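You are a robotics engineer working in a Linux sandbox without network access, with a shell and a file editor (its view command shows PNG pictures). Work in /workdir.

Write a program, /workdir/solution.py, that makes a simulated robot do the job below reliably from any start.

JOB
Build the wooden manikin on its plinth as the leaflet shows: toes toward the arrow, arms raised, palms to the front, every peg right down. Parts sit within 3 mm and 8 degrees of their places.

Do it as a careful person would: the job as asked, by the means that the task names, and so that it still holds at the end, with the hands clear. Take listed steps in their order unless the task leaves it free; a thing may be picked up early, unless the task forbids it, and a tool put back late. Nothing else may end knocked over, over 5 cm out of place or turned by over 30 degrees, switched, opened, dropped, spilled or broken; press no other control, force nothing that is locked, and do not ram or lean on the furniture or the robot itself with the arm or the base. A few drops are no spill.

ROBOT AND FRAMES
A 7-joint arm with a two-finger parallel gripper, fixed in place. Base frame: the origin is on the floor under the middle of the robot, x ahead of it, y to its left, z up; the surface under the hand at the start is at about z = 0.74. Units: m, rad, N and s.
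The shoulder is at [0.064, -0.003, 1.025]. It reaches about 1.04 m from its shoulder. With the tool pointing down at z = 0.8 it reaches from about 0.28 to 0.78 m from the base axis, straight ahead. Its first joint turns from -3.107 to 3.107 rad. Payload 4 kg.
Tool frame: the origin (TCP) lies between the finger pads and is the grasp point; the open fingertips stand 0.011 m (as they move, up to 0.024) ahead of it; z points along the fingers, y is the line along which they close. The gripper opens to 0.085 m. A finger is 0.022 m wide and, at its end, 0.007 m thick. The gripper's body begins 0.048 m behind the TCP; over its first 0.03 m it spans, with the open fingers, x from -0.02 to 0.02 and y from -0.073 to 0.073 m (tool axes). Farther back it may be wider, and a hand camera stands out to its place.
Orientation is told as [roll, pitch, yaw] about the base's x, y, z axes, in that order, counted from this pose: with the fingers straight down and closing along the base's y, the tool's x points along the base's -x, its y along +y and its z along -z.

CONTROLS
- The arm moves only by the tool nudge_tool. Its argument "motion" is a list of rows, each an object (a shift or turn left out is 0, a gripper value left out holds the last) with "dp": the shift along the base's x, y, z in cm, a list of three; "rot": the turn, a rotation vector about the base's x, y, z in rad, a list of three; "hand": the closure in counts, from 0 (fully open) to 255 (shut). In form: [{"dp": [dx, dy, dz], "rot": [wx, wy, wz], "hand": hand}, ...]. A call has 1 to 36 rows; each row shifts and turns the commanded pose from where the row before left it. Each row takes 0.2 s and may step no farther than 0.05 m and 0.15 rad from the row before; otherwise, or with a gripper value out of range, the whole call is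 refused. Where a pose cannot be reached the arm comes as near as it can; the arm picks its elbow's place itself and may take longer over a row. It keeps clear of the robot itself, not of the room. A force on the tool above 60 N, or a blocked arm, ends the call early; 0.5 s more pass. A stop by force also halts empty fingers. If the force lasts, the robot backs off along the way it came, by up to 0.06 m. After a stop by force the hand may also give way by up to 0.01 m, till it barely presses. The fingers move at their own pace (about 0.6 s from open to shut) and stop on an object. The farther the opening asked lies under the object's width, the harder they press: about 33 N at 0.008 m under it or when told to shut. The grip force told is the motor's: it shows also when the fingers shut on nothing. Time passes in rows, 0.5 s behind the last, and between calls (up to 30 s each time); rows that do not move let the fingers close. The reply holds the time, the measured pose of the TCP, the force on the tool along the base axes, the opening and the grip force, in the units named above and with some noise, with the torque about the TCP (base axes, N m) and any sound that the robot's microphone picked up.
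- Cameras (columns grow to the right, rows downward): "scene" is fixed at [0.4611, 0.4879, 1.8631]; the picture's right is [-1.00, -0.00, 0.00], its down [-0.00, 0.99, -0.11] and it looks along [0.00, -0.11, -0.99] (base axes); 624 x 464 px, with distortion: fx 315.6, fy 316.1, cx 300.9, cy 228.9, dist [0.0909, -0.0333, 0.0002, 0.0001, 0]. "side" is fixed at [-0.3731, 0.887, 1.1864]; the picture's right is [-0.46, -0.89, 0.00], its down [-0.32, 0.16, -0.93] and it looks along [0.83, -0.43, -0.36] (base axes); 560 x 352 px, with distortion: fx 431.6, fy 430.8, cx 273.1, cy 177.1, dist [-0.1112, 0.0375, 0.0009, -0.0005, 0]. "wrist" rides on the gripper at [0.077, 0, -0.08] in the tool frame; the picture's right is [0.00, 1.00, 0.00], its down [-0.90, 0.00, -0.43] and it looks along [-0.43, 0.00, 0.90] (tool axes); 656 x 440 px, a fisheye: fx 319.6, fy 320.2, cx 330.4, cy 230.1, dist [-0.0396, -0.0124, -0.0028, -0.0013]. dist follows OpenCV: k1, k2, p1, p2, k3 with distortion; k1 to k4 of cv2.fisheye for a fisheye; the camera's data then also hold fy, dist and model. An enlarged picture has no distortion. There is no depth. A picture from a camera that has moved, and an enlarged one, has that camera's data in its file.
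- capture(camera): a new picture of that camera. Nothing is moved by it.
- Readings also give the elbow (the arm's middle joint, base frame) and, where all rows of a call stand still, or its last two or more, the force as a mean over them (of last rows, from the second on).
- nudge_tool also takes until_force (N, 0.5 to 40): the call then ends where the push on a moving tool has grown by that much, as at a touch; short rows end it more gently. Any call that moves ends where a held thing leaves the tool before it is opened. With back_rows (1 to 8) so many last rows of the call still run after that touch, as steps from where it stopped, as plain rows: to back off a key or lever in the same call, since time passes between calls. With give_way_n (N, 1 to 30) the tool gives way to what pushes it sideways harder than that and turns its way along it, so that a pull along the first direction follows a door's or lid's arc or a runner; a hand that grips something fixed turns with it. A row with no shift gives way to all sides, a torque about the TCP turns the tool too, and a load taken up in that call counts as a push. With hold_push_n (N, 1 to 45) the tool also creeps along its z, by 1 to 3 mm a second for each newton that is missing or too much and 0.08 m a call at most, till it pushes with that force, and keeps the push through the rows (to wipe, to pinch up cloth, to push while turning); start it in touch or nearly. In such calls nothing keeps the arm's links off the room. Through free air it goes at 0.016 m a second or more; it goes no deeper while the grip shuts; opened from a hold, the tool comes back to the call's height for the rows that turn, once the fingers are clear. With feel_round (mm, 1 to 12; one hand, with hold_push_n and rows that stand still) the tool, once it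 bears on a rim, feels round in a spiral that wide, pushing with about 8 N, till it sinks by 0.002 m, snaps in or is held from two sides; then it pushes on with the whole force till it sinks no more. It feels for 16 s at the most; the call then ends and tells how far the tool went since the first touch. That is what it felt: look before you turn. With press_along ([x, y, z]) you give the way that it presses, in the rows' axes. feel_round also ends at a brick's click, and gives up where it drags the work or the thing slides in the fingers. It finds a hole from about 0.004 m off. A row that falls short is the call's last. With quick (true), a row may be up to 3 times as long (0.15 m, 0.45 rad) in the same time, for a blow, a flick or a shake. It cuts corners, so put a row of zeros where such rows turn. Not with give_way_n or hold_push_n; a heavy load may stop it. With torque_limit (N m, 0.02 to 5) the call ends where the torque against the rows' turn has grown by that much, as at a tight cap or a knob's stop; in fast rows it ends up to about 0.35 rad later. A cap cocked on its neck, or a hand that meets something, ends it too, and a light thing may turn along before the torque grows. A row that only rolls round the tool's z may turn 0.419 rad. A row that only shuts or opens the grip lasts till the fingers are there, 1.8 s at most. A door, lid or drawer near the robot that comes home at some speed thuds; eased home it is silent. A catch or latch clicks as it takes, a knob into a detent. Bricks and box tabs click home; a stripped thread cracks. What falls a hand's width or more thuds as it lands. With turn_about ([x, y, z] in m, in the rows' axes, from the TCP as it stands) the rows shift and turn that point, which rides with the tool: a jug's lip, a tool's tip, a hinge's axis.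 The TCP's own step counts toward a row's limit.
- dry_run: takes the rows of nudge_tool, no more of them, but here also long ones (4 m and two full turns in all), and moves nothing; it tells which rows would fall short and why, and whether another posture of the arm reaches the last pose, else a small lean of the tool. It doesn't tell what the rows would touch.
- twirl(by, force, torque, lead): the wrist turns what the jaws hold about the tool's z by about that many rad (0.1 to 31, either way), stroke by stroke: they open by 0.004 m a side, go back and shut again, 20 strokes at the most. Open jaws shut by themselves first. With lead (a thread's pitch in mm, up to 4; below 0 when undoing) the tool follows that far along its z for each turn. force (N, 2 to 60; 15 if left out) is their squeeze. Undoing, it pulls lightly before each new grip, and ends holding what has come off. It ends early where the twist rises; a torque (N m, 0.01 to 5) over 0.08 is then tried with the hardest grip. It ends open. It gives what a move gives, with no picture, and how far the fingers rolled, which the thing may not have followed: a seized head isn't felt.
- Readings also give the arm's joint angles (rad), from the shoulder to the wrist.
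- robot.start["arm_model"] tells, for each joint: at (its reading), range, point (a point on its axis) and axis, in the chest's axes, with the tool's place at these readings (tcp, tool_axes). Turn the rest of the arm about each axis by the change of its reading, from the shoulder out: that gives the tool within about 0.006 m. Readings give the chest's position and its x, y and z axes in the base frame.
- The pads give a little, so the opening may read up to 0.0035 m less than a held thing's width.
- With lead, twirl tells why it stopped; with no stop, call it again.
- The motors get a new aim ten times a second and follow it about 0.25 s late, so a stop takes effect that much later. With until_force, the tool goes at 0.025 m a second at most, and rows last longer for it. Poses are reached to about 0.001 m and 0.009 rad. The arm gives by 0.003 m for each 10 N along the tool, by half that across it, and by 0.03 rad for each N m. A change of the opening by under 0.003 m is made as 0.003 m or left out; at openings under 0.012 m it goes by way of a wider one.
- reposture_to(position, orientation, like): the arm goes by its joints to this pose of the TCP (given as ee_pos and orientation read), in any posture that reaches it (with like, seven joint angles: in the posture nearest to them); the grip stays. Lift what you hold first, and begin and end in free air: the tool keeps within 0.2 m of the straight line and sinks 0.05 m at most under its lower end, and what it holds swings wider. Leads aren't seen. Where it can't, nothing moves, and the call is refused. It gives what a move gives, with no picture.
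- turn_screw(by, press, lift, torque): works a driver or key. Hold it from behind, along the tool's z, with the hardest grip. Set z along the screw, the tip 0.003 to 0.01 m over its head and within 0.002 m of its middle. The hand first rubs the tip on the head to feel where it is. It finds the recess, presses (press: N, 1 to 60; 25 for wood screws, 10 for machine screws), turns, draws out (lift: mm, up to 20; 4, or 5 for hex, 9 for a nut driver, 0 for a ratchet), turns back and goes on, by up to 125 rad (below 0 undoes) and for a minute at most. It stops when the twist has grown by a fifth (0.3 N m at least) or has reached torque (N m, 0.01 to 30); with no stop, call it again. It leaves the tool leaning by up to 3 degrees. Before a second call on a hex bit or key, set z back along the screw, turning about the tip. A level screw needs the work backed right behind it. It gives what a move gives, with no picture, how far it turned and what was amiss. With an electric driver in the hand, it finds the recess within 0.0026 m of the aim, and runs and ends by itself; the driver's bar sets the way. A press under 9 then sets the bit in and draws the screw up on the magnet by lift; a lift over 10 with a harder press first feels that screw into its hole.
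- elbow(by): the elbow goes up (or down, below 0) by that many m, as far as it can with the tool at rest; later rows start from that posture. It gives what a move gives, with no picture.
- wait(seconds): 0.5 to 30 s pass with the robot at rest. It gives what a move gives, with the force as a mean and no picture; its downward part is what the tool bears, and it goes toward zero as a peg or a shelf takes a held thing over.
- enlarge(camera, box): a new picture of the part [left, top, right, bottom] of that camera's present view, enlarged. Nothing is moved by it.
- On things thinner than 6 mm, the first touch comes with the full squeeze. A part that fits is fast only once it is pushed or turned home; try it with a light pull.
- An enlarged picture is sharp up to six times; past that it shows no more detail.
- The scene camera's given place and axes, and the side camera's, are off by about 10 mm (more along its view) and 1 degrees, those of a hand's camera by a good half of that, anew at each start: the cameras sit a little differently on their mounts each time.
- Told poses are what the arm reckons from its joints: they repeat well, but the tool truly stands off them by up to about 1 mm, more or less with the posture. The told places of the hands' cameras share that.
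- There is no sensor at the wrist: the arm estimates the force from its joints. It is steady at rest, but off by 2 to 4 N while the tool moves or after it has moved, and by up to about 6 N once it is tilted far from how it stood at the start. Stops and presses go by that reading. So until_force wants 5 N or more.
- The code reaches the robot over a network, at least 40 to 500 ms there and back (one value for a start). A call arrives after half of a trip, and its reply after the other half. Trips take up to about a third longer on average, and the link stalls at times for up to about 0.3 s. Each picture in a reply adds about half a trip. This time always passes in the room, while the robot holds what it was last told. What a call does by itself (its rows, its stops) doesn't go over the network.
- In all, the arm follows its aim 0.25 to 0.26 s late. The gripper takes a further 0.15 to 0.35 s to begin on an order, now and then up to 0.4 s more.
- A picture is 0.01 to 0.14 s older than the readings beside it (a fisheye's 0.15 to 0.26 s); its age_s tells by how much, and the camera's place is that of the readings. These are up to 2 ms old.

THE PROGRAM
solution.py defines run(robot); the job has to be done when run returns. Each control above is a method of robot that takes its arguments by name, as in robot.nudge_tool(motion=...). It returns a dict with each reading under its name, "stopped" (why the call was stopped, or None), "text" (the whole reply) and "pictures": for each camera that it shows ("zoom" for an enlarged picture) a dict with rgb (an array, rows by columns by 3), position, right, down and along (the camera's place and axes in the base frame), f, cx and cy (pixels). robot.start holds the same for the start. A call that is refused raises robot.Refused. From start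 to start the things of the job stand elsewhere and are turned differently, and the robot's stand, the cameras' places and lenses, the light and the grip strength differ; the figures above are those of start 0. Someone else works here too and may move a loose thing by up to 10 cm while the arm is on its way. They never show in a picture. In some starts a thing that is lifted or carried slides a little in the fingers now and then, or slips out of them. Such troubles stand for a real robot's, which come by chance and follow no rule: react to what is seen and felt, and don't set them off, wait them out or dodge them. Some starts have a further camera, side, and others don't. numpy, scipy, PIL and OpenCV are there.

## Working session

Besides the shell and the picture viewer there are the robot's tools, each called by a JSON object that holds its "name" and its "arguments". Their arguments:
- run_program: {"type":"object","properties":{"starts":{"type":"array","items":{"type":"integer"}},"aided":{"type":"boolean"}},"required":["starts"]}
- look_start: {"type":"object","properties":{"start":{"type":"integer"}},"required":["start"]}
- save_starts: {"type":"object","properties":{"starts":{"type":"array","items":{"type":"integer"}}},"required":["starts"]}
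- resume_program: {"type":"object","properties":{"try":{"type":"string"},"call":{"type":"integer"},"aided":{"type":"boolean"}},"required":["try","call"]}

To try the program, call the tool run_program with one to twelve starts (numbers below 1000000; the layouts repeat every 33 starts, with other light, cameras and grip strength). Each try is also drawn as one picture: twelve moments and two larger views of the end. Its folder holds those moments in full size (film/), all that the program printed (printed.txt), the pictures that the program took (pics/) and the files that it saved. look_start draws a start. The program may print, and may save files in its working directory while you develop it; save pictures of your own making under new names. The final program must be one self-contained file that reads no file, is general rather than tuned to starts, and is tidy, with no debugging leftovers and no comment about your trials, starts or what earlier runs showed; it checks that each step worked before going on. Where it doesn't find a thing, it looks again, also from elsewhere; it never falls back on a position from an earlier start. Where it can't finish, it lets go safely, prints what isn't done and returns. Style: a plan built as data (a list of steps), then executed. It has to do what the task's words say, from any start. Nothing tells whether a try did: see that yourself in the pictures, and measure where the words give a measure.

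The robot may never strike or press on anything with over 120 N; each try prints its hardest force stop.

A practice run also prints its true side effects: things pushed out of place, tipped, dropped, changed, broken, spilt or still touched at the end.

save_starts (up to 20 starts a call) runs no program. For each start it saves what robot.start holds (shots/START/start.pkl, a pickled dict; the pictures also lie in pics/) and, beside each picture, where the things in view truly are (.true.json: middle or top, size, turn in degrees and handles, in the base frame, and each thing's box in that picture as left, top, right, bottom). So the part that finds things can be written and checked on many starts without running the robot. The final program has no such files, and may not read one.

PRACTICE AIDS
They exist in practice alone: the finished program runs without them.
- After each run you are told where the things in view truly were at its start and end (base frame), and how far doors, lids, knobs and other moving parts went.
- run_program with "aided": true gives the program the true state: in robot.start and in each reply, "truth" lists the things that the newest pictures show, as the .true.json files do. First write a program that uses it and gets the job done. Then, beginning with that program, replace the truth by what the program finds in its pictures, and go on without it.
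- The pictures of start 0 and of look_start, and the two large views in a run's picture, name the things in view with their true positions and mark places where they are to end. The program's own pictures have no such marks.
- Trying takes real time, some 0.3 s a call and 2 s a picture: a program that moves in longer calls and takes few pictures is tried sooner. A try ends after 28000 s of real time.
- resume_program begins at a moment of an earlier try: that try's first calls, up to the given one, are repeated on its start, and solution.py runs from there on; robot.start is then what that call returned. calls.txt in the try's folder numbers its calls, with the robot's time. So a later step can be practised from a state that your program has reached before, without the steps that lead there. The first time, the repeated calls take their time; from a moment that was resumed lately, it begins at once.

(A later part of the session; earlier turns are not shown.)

```bash
cd /workdir && cat dev/src/50_job.py | head -520
```

```text
# ---------------------------------------------------------------- the job

@dataclass(frozen=True)
class Step:
    name: str
    kind: Kind
    sockets: tuple        # (the name of a part, the number of its socket) for each peg
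    turn: float = 0.0     # about the vertical, from the plinth


# The leaflet's order; it leaves free which side of a pair comes first.
PLAN = [
    Step('right foot', FOOT, (('plinth', 0),)),
    Step('left foot', FOOT, (('plinth', 1),)),
    Step('right shin', SHIN, (('right foot', 0),)),
    Step('left shin', SHIN, (('left foot', 0),)),
    Step('right thigh', THIGH, (('right shin', 0),)),
    Step('left thigh', THIGH, (('left shin', 0),)),
    Step('hips', HIPS, (('right thigh', 0), ('left thigh', 0))),
    Step('chest', CHEST, (('hips', 0),)),
    Step('head', HEAD, (('chest', 0),)),
    Step('right upper arm', UPPER_ARM, (('chest', 1),), np.pi),
    Step('left upper arm', UPPER_ARM, (('chest', 2),)),
    Step('right forearm', FOREARM, (('right upper arm', 0),)),
    Step('left forearm', FOREARM, (('left upper arm', 0),)),
    Step('right hand', HAND, (('right forearm', 0),)),
    Step('left hand', HAND, (('left forearm', 0),)),
]

# Where a peg tries for its socket: mm away from the camera, and sideways.
SEARCH = [(0, 0), (0, 0), (1.5, 0), (-1.5, 0), (0, 1.5), (0, -1.5)]
# How a peg that sticks in the mouth is eased in: a step aside (mm along x and y), then a push (N).
PUSHES = [((0, 0), 6), ((0, 0), 12), ((0, 0), 18), ((1, 0), 15), ((-2, 0), 15), ((1, 1), 15), ((0, -2), 15)]
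CLEAR = PEG + 3 * MM      # how high over its place a part is lined up
SEATED = 1.0 * MM         # a part that stands no higher than this is right down
PATIENCE = 15             # tries in a row without a step forward
TIME_LIMIT = 4200         # seconds


class Hand:
    """Takes, holds and puts down parts."""

    def __init__(self, eyes, finder):
        self.eyes, self.finder, self.arm, self.room = eyes, finder, eyes.arm, eyes.room

    def look_again(self, part):
        """Corrects a loose part's pose by a close picture."""
        views, others = [self.eyes.close_up(part.middle, 2.6 * part.kind.radius)], self.room.things(part)
        seen = fit(part, views, others, NEAR, slack((2, 2, 3), (2, 2, 0.5)))
        share = support(seen, views, others)
        log('   at pick', (seen.middle - part.middle) * 1e3, difference(seen.pose, part.pose)[0] / DEG, '%.2f' % share)  # dev
        if share < 0.5:
            keep('gone', (part, views))  # dev
            self.room.lose(part)
            raise Trouble(f'the {part.kind.name} is not where it was')
        part.pose = seen.pose

    def take(self, part, move):
        arm, tip = self.arm, Z * fingertip(move.width)
        arm.open_to(move.width + OPEN_BY)
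        arm.travel(backed_off(part.pose @ move.grip))
        self.look_again(part)
        tool = part.pose @ move.grip
        arm.settle(backed_off(tool), tip)
        touched = arm.straight(tool, 0.005, until_force=7)
        blocked = touched and np.linalg.norm(difference(tool, arm.tool)[1]) > 2 * MM
        if not blocked:
            if not touched:
                arm.settle(tool, tip)
            log('   open %.1f' % (arm.opening * 1e3 - move.width * 1e3), (apply(arm.tool, tip) - apply(tool, tip)) * 1e3)  # dev
            arm.open_to(0.0)
        log('   closed %.1f for %.1f' % (arm.opening * 1e3, move.width * 1e3), arm.force, arm.reply['grasp_force'])  # dev
        if blocked or abs(arm.opening - move.width + 0.5 * MM) > 3.5 * MM:
            self.room.lose(part)
            arm.open_to(max(arm.opening, move.width) + OPEN_BY)
            arm.straight(backed_off(arm.tool), 0.01)
            raise Trouble(f'the fingers did not close on the {part.kind.name}')
        self.room.loose.remove(part)
        held = inverse(arm.tool) @ part.pose
        arm.held = Part(part.kind, shifted(held, -Y * apply(held @ move.grip, tip)[1]))
        arm.nudge([row(Z * 0.003)] * 5 + [row(Z * 0.01)] * 3)

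    def shove(self, part):
        """Pushes a part that cannot be taken to where there is more room."""
        arm = self.arm
        start, end, shift = Planner(self.room).stroke(part)
        log('== shove', part.kind.name, shift * 1e3, 'tilt %.0f' % (np.arccos(-start[2, 2]) / DEG))  # dev
        arm.open_to(0.0)
        arm.travel(backed_off(start))
        self.look_again(part)
        if not arm.straight(start, 0.005, until_force=7):
            arm.straight(end, 0.003, until_force=9)
            part.pose = shifted(part.pose, shift)
        self.room.lose(part)
        arm.straight(backed_off(arm.tool), 0.01)

    def picture(self, rested=False):
        return self.eyes.close_up(self.arm.load.middle, 2.3 * self.arm.held.kind.radius + 0.012, rested)

    def seek(self, views):
        """Where the held part is seen: as it was thought to lie, close to that, and wherever it may have slid to.

        Each of the three comes with its merit; the farther it would have swung, the less that is.
        """
        tool, before, others = self.arm.tool, self.arm.load, self.room.things()
        pads = apply(tool, Z * (fingertip(self.arm.opening) - 0.01))

        def rated(part):
            swing = np.linalg.norm(difference(part.pose, before.pose)[0])
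            return support(part, views, others) + 0.15 * socket_support(part, views, others) - 0.25 * swing, part

        def fitted(swing, shift, reaches, turns, shifts):
            start = Part(before.kind, moved(before.pose, np.r_[tool[:3, 1] * swing * DEG, shift], pads))
            stiffness = slack(turns, shifts, tool[:3, :3])
            return rated(fit(start, views, others, reaches, stiffness, apply(inverse(before.pose), pads), sockets=True))

        found = [fitted(0, 0 * Z, NEAR[1:], (2, 3, 3), 0.5)]
        found += [fitted(swing, 0 * Z, NEAR, (2.5, 8, 4), (4, 0.6, 4)) for swing in (0, -6, 6, -13, 13, -21, 21)]
        if max(merit for merit, _ in found) < 0.62:
            found += [fitted(swing, shift, WIDE[1:], (5, 15, 6), (8, 1, 8)) for swing in np.arange(-5, 6) * 11
                      for shift in (0 * Z, -0.008 * Z, 0.008 * tool[:3, 2])]
        for m, p in (rated(before), found[0], max(found, key=lambda f: f[0])): log('      seek', (apply(p.pose, apply(inverse(before.pose), pads)) - pads) @ tool[:3, :3] * 1e3, difference(p.pose, before.pose)[0] @ tool[:3, :3] / DEG, '%.2f' % m)  # dev
        return rated(before), found[0], max(found, key=lambda f: f[0])

    def measure(self, views):
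        """Finds how the part lies in the fingers; tells whether it was seen well."""
        views = [view.carried_to(self.arm.tool) for view in views]
        _, close, best = self.seek(views)
        merit, part = best if best[0] > close[0] + 0.06 else close
        if merit < 0.65 or merit > close[0]: keep('held', (part, views, self.arm.load))  # dev
        if merit > 0.4:
            turned_part, lead = squared(part, views, self.room.things(), 6 * DEG)
            self.arm.held = Part(part.kind, inverse(self.arm.tool) @ (turned_part if lead > 1 else part).pose)
        return merit > 0.4

    def has_slid(self, view):
        """Tells whether the part has clearly slid in the fingers, and if so notes how it lies now."""
        (unmoved, before), _, (merit, part) = self.seek([view])
        slide = np.linalg.norm(np.cross(part.skin - before.skin, unit(part.skin - view.eye)), axis=1).max()
        log('   slid? %.1f mm, %.2f -> %.2f' % (slide * 1e3, unmoved, merit))  # dev
        if slide < 1 * MM or merit < max(unmoved + 0.16, 0.5):
            return False
        self.arm.held = Part(part.kind, inverse(self.arm.tool) @ part.pose)
        return True

    def let_go(self):
        """Opens the fingers and draws them back; gives the part."""
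        arm, part = self.arm, self.arm.load
        arm.held = None
        arm.open_to(arm.opening + OPEN_BY)
        arm.straight(backed_off(arm.tool), 0.005)
        return part

    def put_down(self, rest=None):
        """Sets the held part on the table, at a site if it can, and looks how it lies."""
        arm = self.arm
        for _ in range(2):
            self.measure([self.picture()])
            if not rest or rest.cost_as_held(arm.held, arm.opening) == np.inf:
                rest = Planner(self.room).rest_for(arm.held, arm.opening, arm.tool[:3, 3])
            tool = rest.pose @ inverse(arm.held.pose)
            arm.travel(raised(tool))
        if not arm.straight(raised(tool, 0.005), 0.005, until_force=6):
            arm.settle(raised(tool, 0.005), arm.held.middle)
            arm.slide(-Z * 0.007, 0.001, until_force=5)
        part = self.let_go()
        self.room.lose(part)
        self.finder.examine(part.middle)


class Builder:
    """Works through the plan."""

    def __init__(self, robot):
        self.room = Room(Linkage(robot.start))
        self.arm = Arm(robot, self.room)
        _CLOCK[0] = self.arm  # dev
        self.eyes = Eyes(robot, self.arm)
        self.finder = Finder(robot, self.eyes, [step.kind for step in PLAN])
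        self.hand = Hand(self.eyes, self.finder)
        self.under_way = None           # the step whose part is being carried
        self.aim = None                 # the pose that it is carried to

    # ------------------------------------------------------------ the figure

    def parents(self, step):
        return [self.room.plinth if name == 'plinth' else self.room.built[name] for name, _ in step.sockets]

    def mouths(self, step):
        return np.array([apply(part.pose, part.kind.sockets[k]) for part, (_, k) in zip(self.parents(step), step.sockets)])

    def goal(self, step):
        """Where a step's part belongs, by where the parts under it are."""
        mouths = self.mouths(step)
        yaw = heading(mouths[1] - mouths[0]) if len(mouths) > 1 else heading(self.room.plinth.pose[:3, 0]) + step.turn
        return flat_pose(*mouths.mean(0), yaw)

    def measure_parents(self, step, views):
        """Corrects the poses of the parts under a step; tells whether they were seen well."""
        for part in self.parents(step):
            others = self.room.things(part)
            stiffness = slack((0.2, 0.2, 1) if part.kind is PLINTH else (0.7, 0.7, 1.5), (1.5, 1.5, 0.3))
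            seen = fit(part, views, others, NEAR, stiffness)
            share = support(seen, views, others)
            log('   socket', part.kind.name, (seen.middle - part.middle) * 1e3, difference(seen.pose, part.pose)[0] / DEG, '%.2f' % share)  # dev
            if share < 0.35:
                keep('socket', (part, views))  # dev
                return False
            part.pose = seen.pose
        return True

    def inspect(self, step):
        """Measures how a built part sits; gives how far it stands above its place."""
        part, views = self.room.built[step.name], []
        for enough in (0.5, 0.45, 0.37):
            views += self.eyes.look_around(part.middle - Z * 0.01, 0.13, 2, views, best_slant=0.9, distances=(0.22,))
            self.measure_parents(step, views)
            goal, others = self.goal(step), self.room.things(part)
            found = [fit(Part(part.kind, raised(goal, height * MM)), views, others, NEAR,
                         slack((2 + height, 2 + height, 3), (0.7, 0.7, 3)), 0 * Z) for height in (0, 3, 6, 9)]
            seen = max(found, key=lambda p: support(p, views, others))
            spin, shift = difference(seen.pose, goal)
            log('   SITS', step.name, shift * 1e3, spin / DEG, '%.2f' % support(seen, views, others))  # dev
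            keep('sits', (step.name, seen, views))  # dev
            if support(seen, views, others) > enough and np.linalg.norm(shift[:2]) < 2.5 * MM:
                part.pose = seen.pose
                return shift[2]
            if support(seen, views, others) < 0.15:
                break
        if not self.finder.follow_plinth():
            self.room.lose(part)
        raise Trouble(f'the {step.name} is not in its place')

    def press(self, part, proud, force):
        """Presses a part down with the shut fingertips."""
        self.arm.open_to(0.0)
        tool = Planner(self.room).pressing_pose(part)
        self.arm.travel(raised(tool, 0.025))
        self.arm.settle(raised(tool, 0.005), Z * fingertip(0.0))
        self.arm.slide(-Z * (proud + 0.01), 0.001, until_force=force)
        log('   pressed', (self.arm.tool - tool)[:3, 3] * 1e3, self.arm.force)  # dev
        self.arm.slide(Z * (proud + 0.03), 0.005)

    def make_sure(self, step):
        """Sees to it that a built part is right down."""
        for force in (9, 13, 18):
            proud = self.inspect(step)
            if proud < SEATED:
                return
            self.press(self.room.built[step.name], proud, force)
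        if self.inspect(step) > 2 * SEATED:
            self.room.loose.append(self.room.built.pop(step.name))
            raise Trouble(f'the {step.name} does not go down')

    def review(self):
        """Checks the plinth, and the topmost parts, which show that those under them are in place too."""
        self.finder.follow_plinth()
        for step in reversed(PLAN):
            bearing = {name for other in PLAN if other.name in self.room.built for name, _ in other.sockets}
            if step.name in self.room.built and step.name not in bearing:
                self.make_sure(step)

    # ------------------------------------------------------------ pegs into sockets

    def tool_for(self, step):
        """The best pose of the tool that has the held part in its place."""
        held = self.arm.held
        sites = Planner(self.room).goal_sites(step.kind, self.goal(step))
        costs = [site.cost_as_held(held, self.arm.opening) + np.linalg.norm(difference(site.pose, self.aim)[0]) * 2 for site in sites]
        if min(costs) == np.inf:
            raise Trouble(f'the {step.name} cannot be set in as it lies in the fingers')
        self.aim = sites[np.argmin(costs)].pose
        return self.aim @ inverse(held.pose)

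    def spying_poses(self, step):
        """Two poses above the goal from which the camera sees past the held part to the sockets."""
        arm, shape, cloud = self.arm, self.arm.shape(), self.room.cloud(self.mouths(step).mean(0))
        tool = self.tool_for(step)
        rim = np.vstack([mouth + turned([(-4 * MM, 9 * MM)])[::2] for mouth in self.mouths(step)])
        solids = gripper(arm.opening)[1][:7] + [planes @ inverse(arm.held.pose) for planes in arm.held.kind.faces]
        shifts, merits = [], []
        for shift in itertools.product(*[np.arange(-2, 3) * 0.015] * 2, (0.028, 0.045)):
            T = shifted(tool, shift)
            if arm.linkage.solve(T)[1][0] > 0 and self.room.gap(T, shape, cloud) > 4 * MM:
                hidden = np.any([crosses(planes, self.eyes.mount[:3, 3], apply(inverse(T), rim)) for planes in solids], 0)
                shifts.append(shift)
                merits.append(-hidden.mean() - 3 * np.linalg.norm(shift))
        if not shifts:
            raise Trouble(f'there is no room above the place of the {step.name}')
        shifts, sight = np.array(shifts), unit(rim.mean(0) - apply(tool, self.eyes.mount[:3, 3]))
        last = shifts[np.argmax(merits)]
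        first = shifts[np.argmax(merits + 8 * np.minimum(np.linalg.norm(np.cross(shifts - last, sight), axis=1), 0.05))]
        return shifted(tool, first), shifted(tool, last)

    def take_aim(self, step):
        """Measures the held part and its sockets from right above them, and brings its peg close to them."""
        sockets, held = [], []
        for tool in self.spying_poses(step):
            self.arm.travel(tool)
            if step.kind is FOOT:
                sockets.append(self.eyes.close_up(self.room.plinth.middle, 0.19))
            else:
                sockets.append(self.eyes.close_up(self.mouths(step).mean(0) - Z * 0.012, 0.1))
            held.append(self.hand.picture(True))
        keep('aim', (step.name, self.parents(step), sockets, held, self.arm.load, self.room.things()))  # dev
        if not self.hand.measure(held) and not self.hand.measure(held[1:]):
            raise Trouble(f'the {step.name} is not seen well in the fingers')
        for view in sockets:
            view.hiding = [Part(step.kind, view.tool @ self.arm.held.pose)]
        if not self.measure_parents(step, sockets):
            raise Trouble(f'the place of the {step.name} is not seen where it was')
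        self.arm.travel(raised(self.tool_for(step), 0.024))
        self.arm.straight(raised(self.tool_for(step), CLEAR), 0.005, until_force=6)

    def line_up(self, step, height, offset):
        """Brings the held part upright to a height over its place, and so far beside it; gives a last picture of it."""
        for _ in range(5):
            view, tool = self.hand.picture(), self.tool_for(step)
            away = unit((self.aim[:3, 3] - view.eye) * (1, 1, 0))
            tool = shifted(tool, Z * height + (offset[0] * away + offset[1] * np.cross(Z, away)) * MM)
            if not self.arm.trim(tool, apply(self.arm.held.pose, -Z * PEG)):
                tip = apply(self.arm.held.pose, -Z * PEG); log('   lined up', _, (apply(self.arm.tool, tip) - apply(tool, tip)) * 1e3, difference(self.arm.tool, tool)[0] / DEG)  # dev
                keep('over', (step.name, self.room.things(), view, self.arm.load))  # dev
                return view
        log('   not lined up')  # dev
        return self.hand.picture()

    def miss(self, step):
        """How far the held part is from its place."""
        return self.arm.load.pose[:3, 3] - self.goal(step)[:3, 3]

    def push_home(self, step):
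        """Pushes the lined-up part down, and tells whether its peg went in.

        A peg that has entered is not drawn back, as the part under it would come along.
        """
        for aside, force in PUSHES:
            base = self.arm.force  # dev
            self.arm.slide(np.r_[aside, 0] * MM)
            self.arm.slide(-Z * (self.miss(step)[2] + 2.5 * MM), 0.001, until_force=force)
            log('   down to %.1f' % (self.miss(step)[2] * 1e3), self.arm.force - base)  # dev
            view = self.hand.picture()
            self.hand.has_slid(view)
            keep('down', (step.name, self.room.things(), view, self.arm.load))  # dev
            miss = self.miss(step)
            log('   miss', miss * 1e3)  # dev
            if np.linalg.norm(miss[:2]) > 3.5 * MM or miss[2] > PEG + 0.3 * MM or self.arm.load.pose[2, 2] < np.cos(9 * DEG):
                return False
            if miss[2] < (2 if force < 15 else 5) * MM:
                return True
        return miss[2] < 8 * MM

    def insert(self, step):
        """Brings the held part over its sockets, pushes it home and lets go."""
        measured = None
        for k, offset in enumerate(SEARCH):
            if k == 1 or self.arm.held is not measured:
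                self.take_aim(step)
                if self.hand.has_slid(self.line_up(step, CLEAR, offset)):
                    self.arm.slide(Z * 0.01, 0.005)
                    self.take_aim(step)
                measured = self.arm.held
            self.line_up(step, CLEAR, offset)
            if self.push_home(step):
                self.under_way, self.room.built[step.name] = None, Part(step.kind, self.goal(step))
                self.hand.let_go()
                return
            self.arm.slide(Z * (CLEAR - self.miss(step)[2]), 0.002)
        raise Trouble(f'the {step.name} does not find its socket')

    # ------------------------------------------------------------ the course of the work

    def pending(self):
        return [step for step in PLAN if step.name not in self.room.built]

    def choose(self, steps, parts):
        """Which of some like steps to take first, with which part and move, so that the other one stays easy too."""
        options = [(np.inf, steps[0], parts[0], None)]
        for step, part in itertools.product(steps, parts):
            move = Planner(self.room).next_move(part, self.goal(step))
            if move:
                planner = Planner(self.room.after(step.name, part, self.goal(step)))
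                later = [planner.next_move(other, self.goal(last))
                         for last, other in itertools.product(steps, parts) if last is not step and other is not part]
                options.append((move.cost + sum(m.cost if m else 20 for m in later), step, part, move))
        return min(options, key=lambda option: option[0])[1:]

    def advance(self):
        """Builds the next part in, or brings it to where it can be taken better."""
        steps = [step for step in self.pending() if step.kind is self.pending()[0].kind]
        if all(part.kind is not steps[0].kind for part in (*self.room.loose, *self.room.lost)):
            self.finder.find_again(steps[0].kind, self.room.plinth.middle)
        while self.room.lost:
            lost = self.room.lost.pop()
            self.finder.find_again(lost.kind, lost.middle)
        parts = [part for part in self.room.loose if part.kind is steps[0].kind]
        if not parts:
            raise Trouble(f'the {steps[0].name} is not to be found')
        step, part, move = self.choose(steps, parts)
        if not move:
            self.hand.shove(part)
            return
        log('==', step.name, 'cost %.2f' % move.cost, 'final' if move.target.final else 'rest %.0f' % (np.arccos(move.target.pose[2, 2]) / DEG), 'w %.1f' % (move.width * 1e3), 'tilts %.0f %.0f' % tuple(np.arccos(-(T @ move.grip)[2, 2]) / DEG for T in (part.pose, move.target.pose)), 'tcp', move.grip[:3, 3] * 1e3)  # dev
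        self.hand.take(part, move)
        if move.target.final:
            self.under_way, self.aim = step, move.target.pose
            self.insert(step)
            self.make_sure(step)
        else:
            self.hand.put_down(move.target)

    def recover(self):
        """After trouble: frees the hand, and checks the figure. A part that slipped over its place may be in it."""
        step, self.under_way = self.under_way, None
        self.arm.slide(Z * 0.025, 0.005, until_force=8)
        if self.arm.held:
            self.hand.put_down()
        elif step and np.linalg.norm(self.room.lost[-1].middle - self.goal(step)[:3, 3]) < 0.075:
            self.room.built[step.name] = Part(step.kind, self.goal(step))
        self.review()

    def build(self):
        self.arm.slide(Z * max(0.0, 1.07 - self.arm.tool[2, 3]))
        self.finder.explore()
        keep('room', dict(table=self.room.table, edges=self.room.edges, leaflet=self.room.leaflet, trays=self.room.trays, plinth=self.room.plinth, loose=self.room.loose, errors=self.arm.errors))  # dev
        log('explored; missing', [k.name for k in self.finder.missing()], 'surveys', self.finder.surveys, self.arm.errors * 1e3)  # dev
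        best, tries, troubled = 0, 0, False
        while tries < PATIENCE:
            try:
                if troubled:
                    self.recover()
                elif not self.pending():
                    self.review()
                troubled = False
                if not self.pending():
                    return
                self.advance()
            except Trouble as trouble:
                print('Trouble:', trouble)
                log('TROUBLE', trouble)  # dev
                troubled = True
            best, tries = (len(self.room.built), 0) if len(self.room.built) > best else (best, tries + 1)
        raise Trouble('there were too many tries in vain')

    def withdraw(self):
        """Lets go of what is held, and takes the hand well away from the figure."""
        if self.arm.held:
            self.hand.put_down()
        if self.room.plinth:
            side = heading(self.room.plinth.middle)
            self.arm.travel(hanging(turn(Z * (side - np.copysign(0.7, side))) @ (0.5, 0, 1.1)))


def run(robot):
    _LOG[0] = _LOG[0] or open('log.txt', 'w')  # dev
    builder = Builder(robot)
    for phase, deadline in ((builder.build, TIME_LIMIT), (builder.withdraw, np.inf)):
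        try:
            builder.arm.deadline = deadline
            phase()
        except (Trouble, TimeUp) as trouble:
            print('Given up:', trouble)
    left = [step.name for step in builder.pending()]
    print('Not done: ' + ', '.join(left) if left else 'The manikin is built.')
    log('END', left, 'cpu %.0f' % _time.process_time())  # dev
```

```bash
cd /workdir && cat dev/src/20_vision.py
```

```text
# ---------------------------------------------------------------- pictures

def project(lens, local):
    """Pixels of points that are given in a camera's own axes."""
    xy, z = local[..., :2], local[..., 2:]
    if lens.get('model') == 'fisheye':
        r = np.linalg.norm(xy, axis=-1, keepdims=True) + 1e-9
        angle = np.arctan2(r, z).clip(0, 1.3)
        xy = xy / r * angle * np.polyval([*lens['dist'][::-1], 1], angle ** 2)
    else:
        xy = xy / np.maximum(z, 1e-3)
        if 'dist' in lens:
            r2 = (xy ** 2).sum(-1, keepdims=True).clip(0, 1.5)
            xy = xy * (1 + r2 * (lens['dist'][0] + r2 * lens['dist'][1]))
    return xy * (lens['f'], lens.get('fy', lens['f'])) + (lens['cx'], lens['cy'])


def told_pose(picture):
    axes = np.c_[picture['right'], picture['down'], picture['along']]
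    return pose(Rotation.from_matrix(axes).as_matrix(), picture['position'])


def sample(image, pixels, outside=0):
    """An image's values at an array of pixels."""
    count = pixels.size // 2
    rows = np.resize(pixels.astype(np.float32), (count // 256 + 1, 256, 2))
    values = cv2.remap(image, rows, None, cv2.INTER_LINEAR, borderValue=(outside,) * 3)
    return values.reshape(-1, *image.shape[2:])[:count].reshape(pixels.shape[:-1] + image.shape[2:]).astype(np.float32)


def soft(x):
    return np.clip(0.5 + x, 0, 1)


def warm_map(rgb):
    """1 where a pixel has the warm colour of wood, else 0."""
    red, _, blue = np.moveaxis(rgb.astype(np.float32), -1, 0)
    return soft(((red - blue) / (red + blue + 20) - 0.11) / 0.05)


def wood_map(rgb, on_table=False, on_plinth=False):
    """How much each pixel looks like a wooden part (0 to 1), given the pixels that have the table or the plinth behind.

    Wood is warm in colour, or burnt out, or tinted by the table in the shade; the parts are yellower than the plinth.
    """
    red, green, blue = np.moveaxis(rgb.astype(np.float32), -1, 0)
    white = max(np.percentile(green[::3, ::3], 99.9), 225)
    burnt = soft((red - 0.94 * white) / 10) * soft((red - green + 7) / 6) * np.clip((green - blue) / 34, 0.55, 1)
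    bright = soft((red - 0.8 * white) / 20) * soft((red - green + 10) / 8) * on_table
    tinted = 0.42 * soft(((red + 10) / (blue + 10) - 0.85) / 0.06) * soft((red - 50) / 15) * on_table
    wood = np.maximum.reduce([warm_map(rgb), burnt, bright, tinted])
    if np.any(on_plinth):
        hue = ((green - blue) / np.maximum(red - blue, 25))[on_plinth]
        limit = np.clip(np.percentile(hue, 30) + 0.09, 0.42, 0.48) + 0.12 * soft((red[on_plinth] / white - 0.75) / 0.4)
        wood[on_plinth] *= soft((hue - limit) / 0.05)
    return wood


def table_map(rgb):
    """1 where a pixel has the table's blue-green, else 0."""
    red, green, _ = np.moveaxis(rgb.astype(np.float32), -1, 0)
    return soft(((green - red) / (green + red + 20) - 0.075 + 0.06 * soft((green - 200) / 60)) / 0.02)


class Posture:
    """The arm at one moment. Its errors are the camera's turn and shift on its mount, and five joints' zeros."""

    USUAL_ERRORS = np.repeat((0.012, 0.008, 0.0015), (3, 3, 5))

    def __init__(self, reply, model):
        self.told = pose(Rotation.from_euler('xyz', reply['orientation']).as_matrix() @ DOWN, reply['ee_pos'])
        self.opening = reply['opening']
        T, motions = pose(p=reply['chest position']), []
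        for at, point, axis, angle in zip(model['at'], model['point'], np.array(model['axis']), reply['joint angles']):
            motions.append(np.r_[T[:3, :3] @ axis, np.cross(T[:3, :3] @ axis, self.told[:3, 3] - apply(T, point))])
            R = turn(axis * (angle - at))
            T = T @ pose(R, point - R @ point)
        self.motions = np.transpose(motions[1:6])

    def tool(self, errors):
        return moved(self.told, self.motions @ errors[6:], self.told[:3, 3])

    def camera(self, errors, mount):
        return self.tool(errors) @ pose(turn(errors[:3]), errors[3:6]) @ mount


class View:
    """A picture of the hand camera."""

    def __init__(self, picture, posture, errors):
        self.lens = {key: value for key, value in picture.items() if key != 'rgb'}
        self.rgb = cv2.GaussianBlur(picture['rgb'], (0, 0), 1.0)
        self.raw = picture['rgb']  # dev
        self.wood = wood_map(self.rgb)
        self.size = np.array(self.rgb.shape[1::-1])
        self.posture, self.opening = posture, posture.opening
        self.hiding = []                # parts that were in the fingers when it was taken
        self.mount = inverse(posture.told) @ told_pose(picture)
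        self.correct(errors)

    def correct(self, errors):
        self.errors = errors  # dev
        self.tool, self.pose = self.posture.tool(errors), self.posture.camera(errors, self.mount)
        self.eye = self.pose[:3, 3]

    def carried_to(self, tool):
        """The same picture of a held part, had it been taken at another pose of the tool."""
        view = copy.copy(self)
        view.tool, view.pose = tool, tool @ inverse(self.tool) @ self.pose
        view.eye = view.pose[:3, 3]
        return view

    def local(self, points):
        return (points - self.eye) @ self.pose[:3, :3]

    def pixels(self, points):
        return project(self.lens, self.local(points))

    def rays(self, step):
        """The lines of sight of every so many pixels, as rows by columns."""
        lens = self.lens
        at = np.dstack(np.meshgrid(*[np.arange(step // 2, n, step) for n in self.size]))
        flat = (at - (lens['cx'], lens['cy'])) / lens['f']
        off = np.linalg.norm(flat, axis=2, keepdims=True) + 1e-9
        slopes = np.tan(np.linspace(0, 1.3, 200))
        shown = (project(lens, np.outer(slopes, X) + Z)[:, 0] - lens['cx']) / lens['f']
        return np.dstack([flat / off * np.interp(off, shown, slopes), np.ones(off.shape)]) @ self.pose[:3, :3].T

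    def scale(self, point):
        """Pixels per metre at a point."""
        return self.lens['f'] / max(self.local(point)[2], 0.01)

    def covered(self, pieces, margin=0):
        """The pixels that some convex pieces cover."""
        mask = np.zeros(self.wood.shape, np.uint8)
        for piece in pieces:
            if self.local(piece)[:, 2].max() > 0.01:
                cv2.fillConvexPoly(mask, cv2.convexHull(self.pixels(piece).clip(-9999, 9999).astype(np.int32)), 1)
        return cv2.dilate(mask, np.ones((2 * margin + 1,) * 2, np.uint8)) > 0

    def unknown(self, parts=(), margin=3):
        """The pixels that tell nothing new: those of the fingers and of known parts, and the lens's dark rim."""
        pieces = [apply(self.tool, piece) for piece in gripper(self.opening)[0][:7]]
        mask = self.covered(pieces + [piece for part in parts for piece in part.pieces], margin)
        if 'dist' in self.lens:
            rows, columns = np.indices(mask.shape)
            mask |= np.hypot(columns - self.lens['cx'], rows - self.lens['cy']) > 0.97 * self.lens['f']
        return mask

    def shows(self, points, others=()):
        """Which points lie in the picture, and neither behind the fingers nor behind other parts."""
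        at = self.pixels(points)
        seen = ((at > 3) & (at < self.size - 4)).all(1)
        back = inverse(self.tool)
        for planes in gripper(self.opening)[1][:7]:
            seen &= ~crosses(planes, apply(back, self.eye), apply(back, points))
        for other in (*others, *self.hiding):
            rays = unit(points - self.eye)
            if (np.linalg.norm(np.cross(other.middle - self.eye, rays), axis=1) < other.kind.radius).any():
                back = inverse(other.pose)
                for planes in other.kind.faces:
                    seen &= ~crosses(planes + (0, 0, 0, 0.2 * MM), apply(back, self.eye), apply(back, points))
        return seen


# ---------------------------------------------------------------- fitting outlines

def outline(view, part, spacing):
    """Points on a part's outline (in its own frame), their normals in the picture, and their pieces."""
    hulls = []
    for piece in part.kind.pieces:
        at = view.pixels(apply(part.pose, piece))
        order = cv2.convexHull(at.astype(np.float32), returnPoints=False).ravel()
        sides = np.roll(at[order], -1, 0) - at[order]
        lengths = np.linalg.norm(sides, axis=1) + 1e-9
        hulls.append((piece[order], at[order], sides, lengths, sides[:, ::-1] * (1, -1) / lengths[:, None]))
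    found = []
    for k, (corners, at, sides, lengths, normals) in enumerate(hulls):
        run = np.r_[0, np.cumsum(lengths)]
        stops = np.arange(0.5, min(run[-1] / spacing, 600)) * (run[-1] / 600 if run[-1] > 600 * spacing else spacing)
        stops = stops[stops < run[-1]]
        j = np.searchsorted(run, stops) - 1
        share = ((stops - run[j]) / lengths[j])[:, None]
        here, keep = at[j] + sides[j] * share, np.ones(len(j), bool)
        for m, (_, other, _, _, outward) in enumerate(hulls):
            if m != k:
                keep &= (here @ outward.T - (other * outward).sum(1)).max(1) > 1.5
        points = corners[j] * (1 - share) + np.roll(corners, -1, 0)[j] * share
        found.append(np.c_[points, normals[j], np.full(len(j), k)][keep])
    found = np.vstack(found)
    return found[:, :3], found[:, 3:5], found[:, 5].astype(int)


def find_edges(view, at, normals, reach, rough):
    """How many pixels along each normal the wood ends, and how clear that edge is (0 to 1)."""
    steps = np.linspace(-1.5, 1.5, 36) * reach
    grid = at[:, None] + normals[:, None] * steps[:, None]
    sums = np.cumsum(sample(view.wood if rough else view.rgb, grid), axis=1)
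    fall = (2 * sums[:, 5:-6] - sums[:, :-11] - sums[:, 10:-1]) / 5
    places = (steps[5:-6] + steps[6:-5]) / 2
    if rough:
        strength = fall
    else:
        strength = np.linalg.norm(fall, axis=2)
        warmer = fall[..., 0] - fall[..., 2] > -0.1 * strength
        strength = strength * np.where(warmer, 1, 0.25) / 25
    best = (strength * np.exp(-0.6 * (places / reach) ** 2)).argmax(1)
    j = best.clip(1, len(places) - 2)
    a, b, c = (strength[np.arange(len(at)), j + k] for k in (-1, 0, 1))
    fine = np.clip((a - c) / (2 * (a - 2 * b + c) - 1e-6), -1, 1)
    return places[j] + fine * (steps[1] - steps[0]), np.clip((b - 0.15) * 1.6, 0, 1) * (best == j)


def edge_misses(view, part, reach, others=()):
    """For the visible outline: points, their pieces, the ways in which they can be seen to move,
    how far off the picture's edges lie that way, and how clear these are."""
    scale = view.scale(part.middle)
    points, normals, pieces = outline(view, part, max(3.0, reach * scale / 3))
    points = apply(part.pose, points)
    seen = view.shows(points, others) & (points[:, 2] > TABLE - 4 * MM)
    points, normals, pieces = points[seen], normals[seen], pieces[seen]
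    if not len(points):
        return points, pieces, points, np.zeros(0), np.zeros(0)
    local = view.local(points)
    misses, clear = find_edges(view, view.pixels(points), normals, max(3.0, reach * scale), reach > 2 * MM)
    ways = np.c_[normals, -(normals * local[:, :2]).sum(1) / local[:, 2]] @ view.pose[:3, :3].T
    return points, pieces, ways, misses * local[:, 2] / view.lens['f'], clear


SQUARE = np.array([(1, 1, 0), (-1, 1, 0), (-1, -1, 0), (1, -1, 0)])
SOCKET_WEIGHT = 30        # a socket that is seen clearly counts as so many points of an outline


def crease_votes(view, part, others, creases, turns, shifts, lift=0.0):
    """How well some straight creases of a part meet edges, for shifts in the picture by turns about its axis.

    The creases are (starts, ends); lift is how far above them the view has to be free.
    """
    starts, ends = creases
    share = np.linspace(0.15, 0.85, 7)[:, None, None]
    points, ahead = (np.concatenate([(starts + (ends - starts) * s).reshape(-1, 3) @ turn(Z * t).T for t in turns])
                     for s in (share, share + 0.05))
    seen = view.shows(apply(part.pose, points + Z * lift), others)
    for planes in part.kind.faces:
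        seen &= ~crosses(planes + (0, 0, 0, 0.25 * MM), apply(inverse(part.pose), view.eye), points + Z * lift)
    pixels = max(1.0, 0.22 * MM * view.scale(part.middle))
    at = view.pixels(apply(part.pose, points))
    normals = unit(view.pixels(apply(part.pose, ahead)) - at + 1e-9)[:, ::-1] * (pixels, -pixels)
    one, other = (sample(view.rgb, at + shifts[:, None] * pixels + side * normals) for side in (1, -1))
    contrast = np.linalg.norm(one - other, axis=2) / (np.linalg.norm(one + other, axis=2) + 60)
    votes = (np.sqrt(np.minimum(contrast, 0.25)) - 0.12) * seen
    return votes.reshape(len(shifts), len(turns), -1).sum(2), pixels


def socket_creases(socket):
    rings = [socket + SQUARE * MOUTH, socket + SQUARE * BORE - Z * CHAMFER]
    return np.vstack(rings), np.vstack([np.roll(ring, 1, 0) for ring in rings])


def facing_sockets(view, part):
    eye = apply(inverse(part.pose), view.eye)
    return [socket for socket in part.kind.sockets if unit(eye - socket)[2] > 0.3]


def socket_misses(view, part, reach, others):
    """Like edge_misses, for the middles of the sockets that face the camera."""
    n = int(np.clip(reach, 0.8 * MM, 2.5 * MM) / (0.15 * MM))
    shifts = np.dstack(np.meshgrid(*[np.arange(-n, n + 1) * 0.7] * 2)).reshape(-1, 2)
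    found = []
    for socket in facing_sockets(view, part):
        votes, pixels = crease_votes(view, part, others, socket_creases(socket), [0], shifts, 1.2 * MM)
        votes = votes[:, 0]
        peak = np.maximum(votes - 0.85 * votes.max(), 1e-9) * (np.abs(shifts - shifts[votes.argmax()]).max(1) < 1.5)
        point = apply(part.pose, socket)
        local = view.local(point)
        ways = np.c_[np.eye(2), -local[:2] / local[2]] @ view.pose[:3, :3].T
        misses = np.average(shifts, 0, peak) * pixels / view.scale(point)
        found += [np.r_[point, way, miss, SOCKET_WEIGHT * np.clip(votes.max() / 4 - 1.5, 0, 1)] for way, miss in zip(ways, misses)]
    found = np.reshape(found, (-1, 8))
    return found[:, :3], None, found[:, 3:6], found[:, 6], found[:, 7]


def weights(misses, clear, reach):
    """Robust weights: an edge that lies far off counts for little."""
    spread = max(reach * 0.45, 0.15 * MM)
    return clear / (1 + (misses / spread) ** 2) ** 2 / spread ** 2 / 4


WIDE = (9, 9, 6, 6, 4, 2.5, 2.5, 1.2, 1.2, 0.6, 0.4)
NEAR = (4, 2.5, 1.5, 1.2, 0.8, 0.5, 0.4, 0.4)
FINE = (1.5, 1, 0.6, 0.4, 0.4)


def slack(turns, shifts, axes=np.eye(3)):
    """The stiffness that lets a fit turn by so many degrees about some axes, and shift by so many mm along them."""
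    both = np.kron(np.eye(2), axes)
    return both @ np.diag(np.r_[np.ones(3) * turns * DEG, np.ones(3) * shifts * MM] ** -2.0) @ both.T


def fit(part, views, others=(), reaches=NEAR, stiffness=slack(12, 20), pivot=None, sockets=False):
    """The part where its outline, and its sockets if asked, best meet the edges in some pictures.

    The search narrows through reaches (mm). The stiffness holds it at a pivot of its own, else at its middle.
    """
    start, part = part, Part(part.kind, part.pose)
    pivot = part.kind.middle if pivot is None else pivot
    for reach in np.array(reaches) * MM:
        centre = apply(part.pose, pivot)
        away = np.r_[difference(part.pose, start.pose)[0], centre - apply(start.pose, pivot)]
        H, g = stiffness + np.diag(np.repeat((0.08, reach), 3) ** -2.0), -stiffness @ away
        for view, measure in itertools.product(views, [edge_misses] + [socket_misses] * int(sockets and reach < 3 * MM)):
            points, _, ways, misses, clear = measure(view, part, reach, others)
            J = np.c_[np.cross(points - centre, ways), ways]
            w = weights(misses, clear, reach)
            H, g = H + J.T @ (J * w[:, None]), g + J.T @ (w * misses)
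        part.pose = moved(part.pose, np.linalg.solve(H, g), centre)
    return part


def support(part, views, others=(), piece=None):
    """The share of a part's visible outline, or of one piece's, that lies on an edge."""
    hits = total = 0.0
    for view in views:
        _, pieces, _, misses, clear = edge_misses(view, part, 1.0 * MM, others)
        use = slice(None) if piece is None else pieces == piece
        near = max(0.3 * MM, 1.3 / view.scale(part.middle))
        hits += (np.minimum(2 * clear, 1) * np.exp(-0.5 * (misses / near) ** 2))[use].sum()
        total += len(misses[use])
    return hits / (total + 5)


def lenient_support(part, views, others=()):
    """The support when each picture may be a little out of line with the others."""
    return np.mean([support(fit(part, [view], others, NEAR[1:4] + FINE * 2, slack(6, 3)), [view], others) for view in views])


def socket_support(part, views, others=()):
    """How well a part's sockets lie on sockets in some pictures (0 to 1)."""
    found = np.hstack([socket_misses(view, part, 1 * MM, others)[3:] for view in views])
    return np.sum(found[1] / SOCKET_WEIGHT * np.exp(-0.5 * (found[0] / (0.35 * MM)) ** 2)) / max(found.shape[1], 1)


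def square_scores(part, view, others, turns):
    """For some turns of a round part about its axis, how well its square socket and peg meet edges."""
    root = SQUARE * 3 * MM
    tip = root - Z * 10.1 * MM
    groups = [((np.vstack([tip, tip]), np.vstack([np.roll(tip, 1, 0), root])), 0.0)]
    groups += [(socket_creases(socket), 1.2 * MM) for socket in facing_sockets(view, part)]
    shifts = np.array(list(itertools.product((-0.8, 0, 0.8), repeat=2)))
    return sum(crease_votes(view, part, others, creases, turns, shifts, lift)[0].max(0) for creases, lift in groups)


def squared(part, views, others=(), doubt=np.inf):
    """A round part turned about its axis as its square socket and peg show, and how clearly they do.

    doubt is how far off its present turn may be.
    """
    if part.kind.ways < 4:
        return part, np.inf
    turns = np.arange(-45, 45, 1.5) * DEG
    scores = sum(square_scores(part, view, others, turns) for view in views)
    scores = ndimage.gaussian_filter1d(scores, 1.3, mode='wrap') - 0.5 * np.minimum((turns / doubt) ** 2, 4)
    k = scores.argmax()
    a, b, c = scores[[k - 1, k, (k + 1) % len(turns)]]
    best = turns[k] + 0.75 * DEG * (a - c) / (a - 2 * b + c - 1e-9)
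    lead = b - scores[np.abs(wrapped(turns - best, np.pi / 2)) > 0.2].max()
    return Part(part.kind, part.pose @ flat_pose(0, 0, 0, best)), lead


def calibrate(sightings, errors, reaches):
    """Fits the arm's errors together with the poses of (part, views) pairs; gives the errors."""
    size = 6 * len(sightings)
    for reach in np.array(reaches) * MM:
        H = np.diag(np.r_[np.tile(np.repeat((0.1, 0.02), 3), len(sightings)), Posture.USUAL_ERRORS] ** -2.0)
        g = np.r_[np.zeros(size), -errors / Posture.USUAL_ERRORS ** 2]
        for k, (part, views) in enumerate(sightings):
            own = np.r_[6 * k:6 * k + 6, size:len(g)]
            for view in views:
                view.correct(errors)
                points, _, ways, misses, clear = edge_misses(view, part, reach)
                tool = -np.c_[np.cross(points - view.tool[:3, 3], ways), ways]
                J = np.c_[np.cross(points - part.middle, ways), ways,
                          tool @ np.kron(np.eye(2), view.tool[:3, :3]), tool @ view.posture.motions]
                w = weights(misses, clear, reach) * 100 / max(len(points), 100)
                H[np.ix_(own, own)] += J.T @ (J * w[:, None])
                g[own] += J.T @ (w * misses)
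        steps = np.linalg.solve(H, g)
        for (part, _), step in zip(sightings, steps[:size].reshape(-1, 6)):
            part.pose = moved(part.pose, step, part.middle)
        errors = errors + steps[size:]
    for _, views in sightings:
        for view in views:
            view.correct(errors)
    return errors
```

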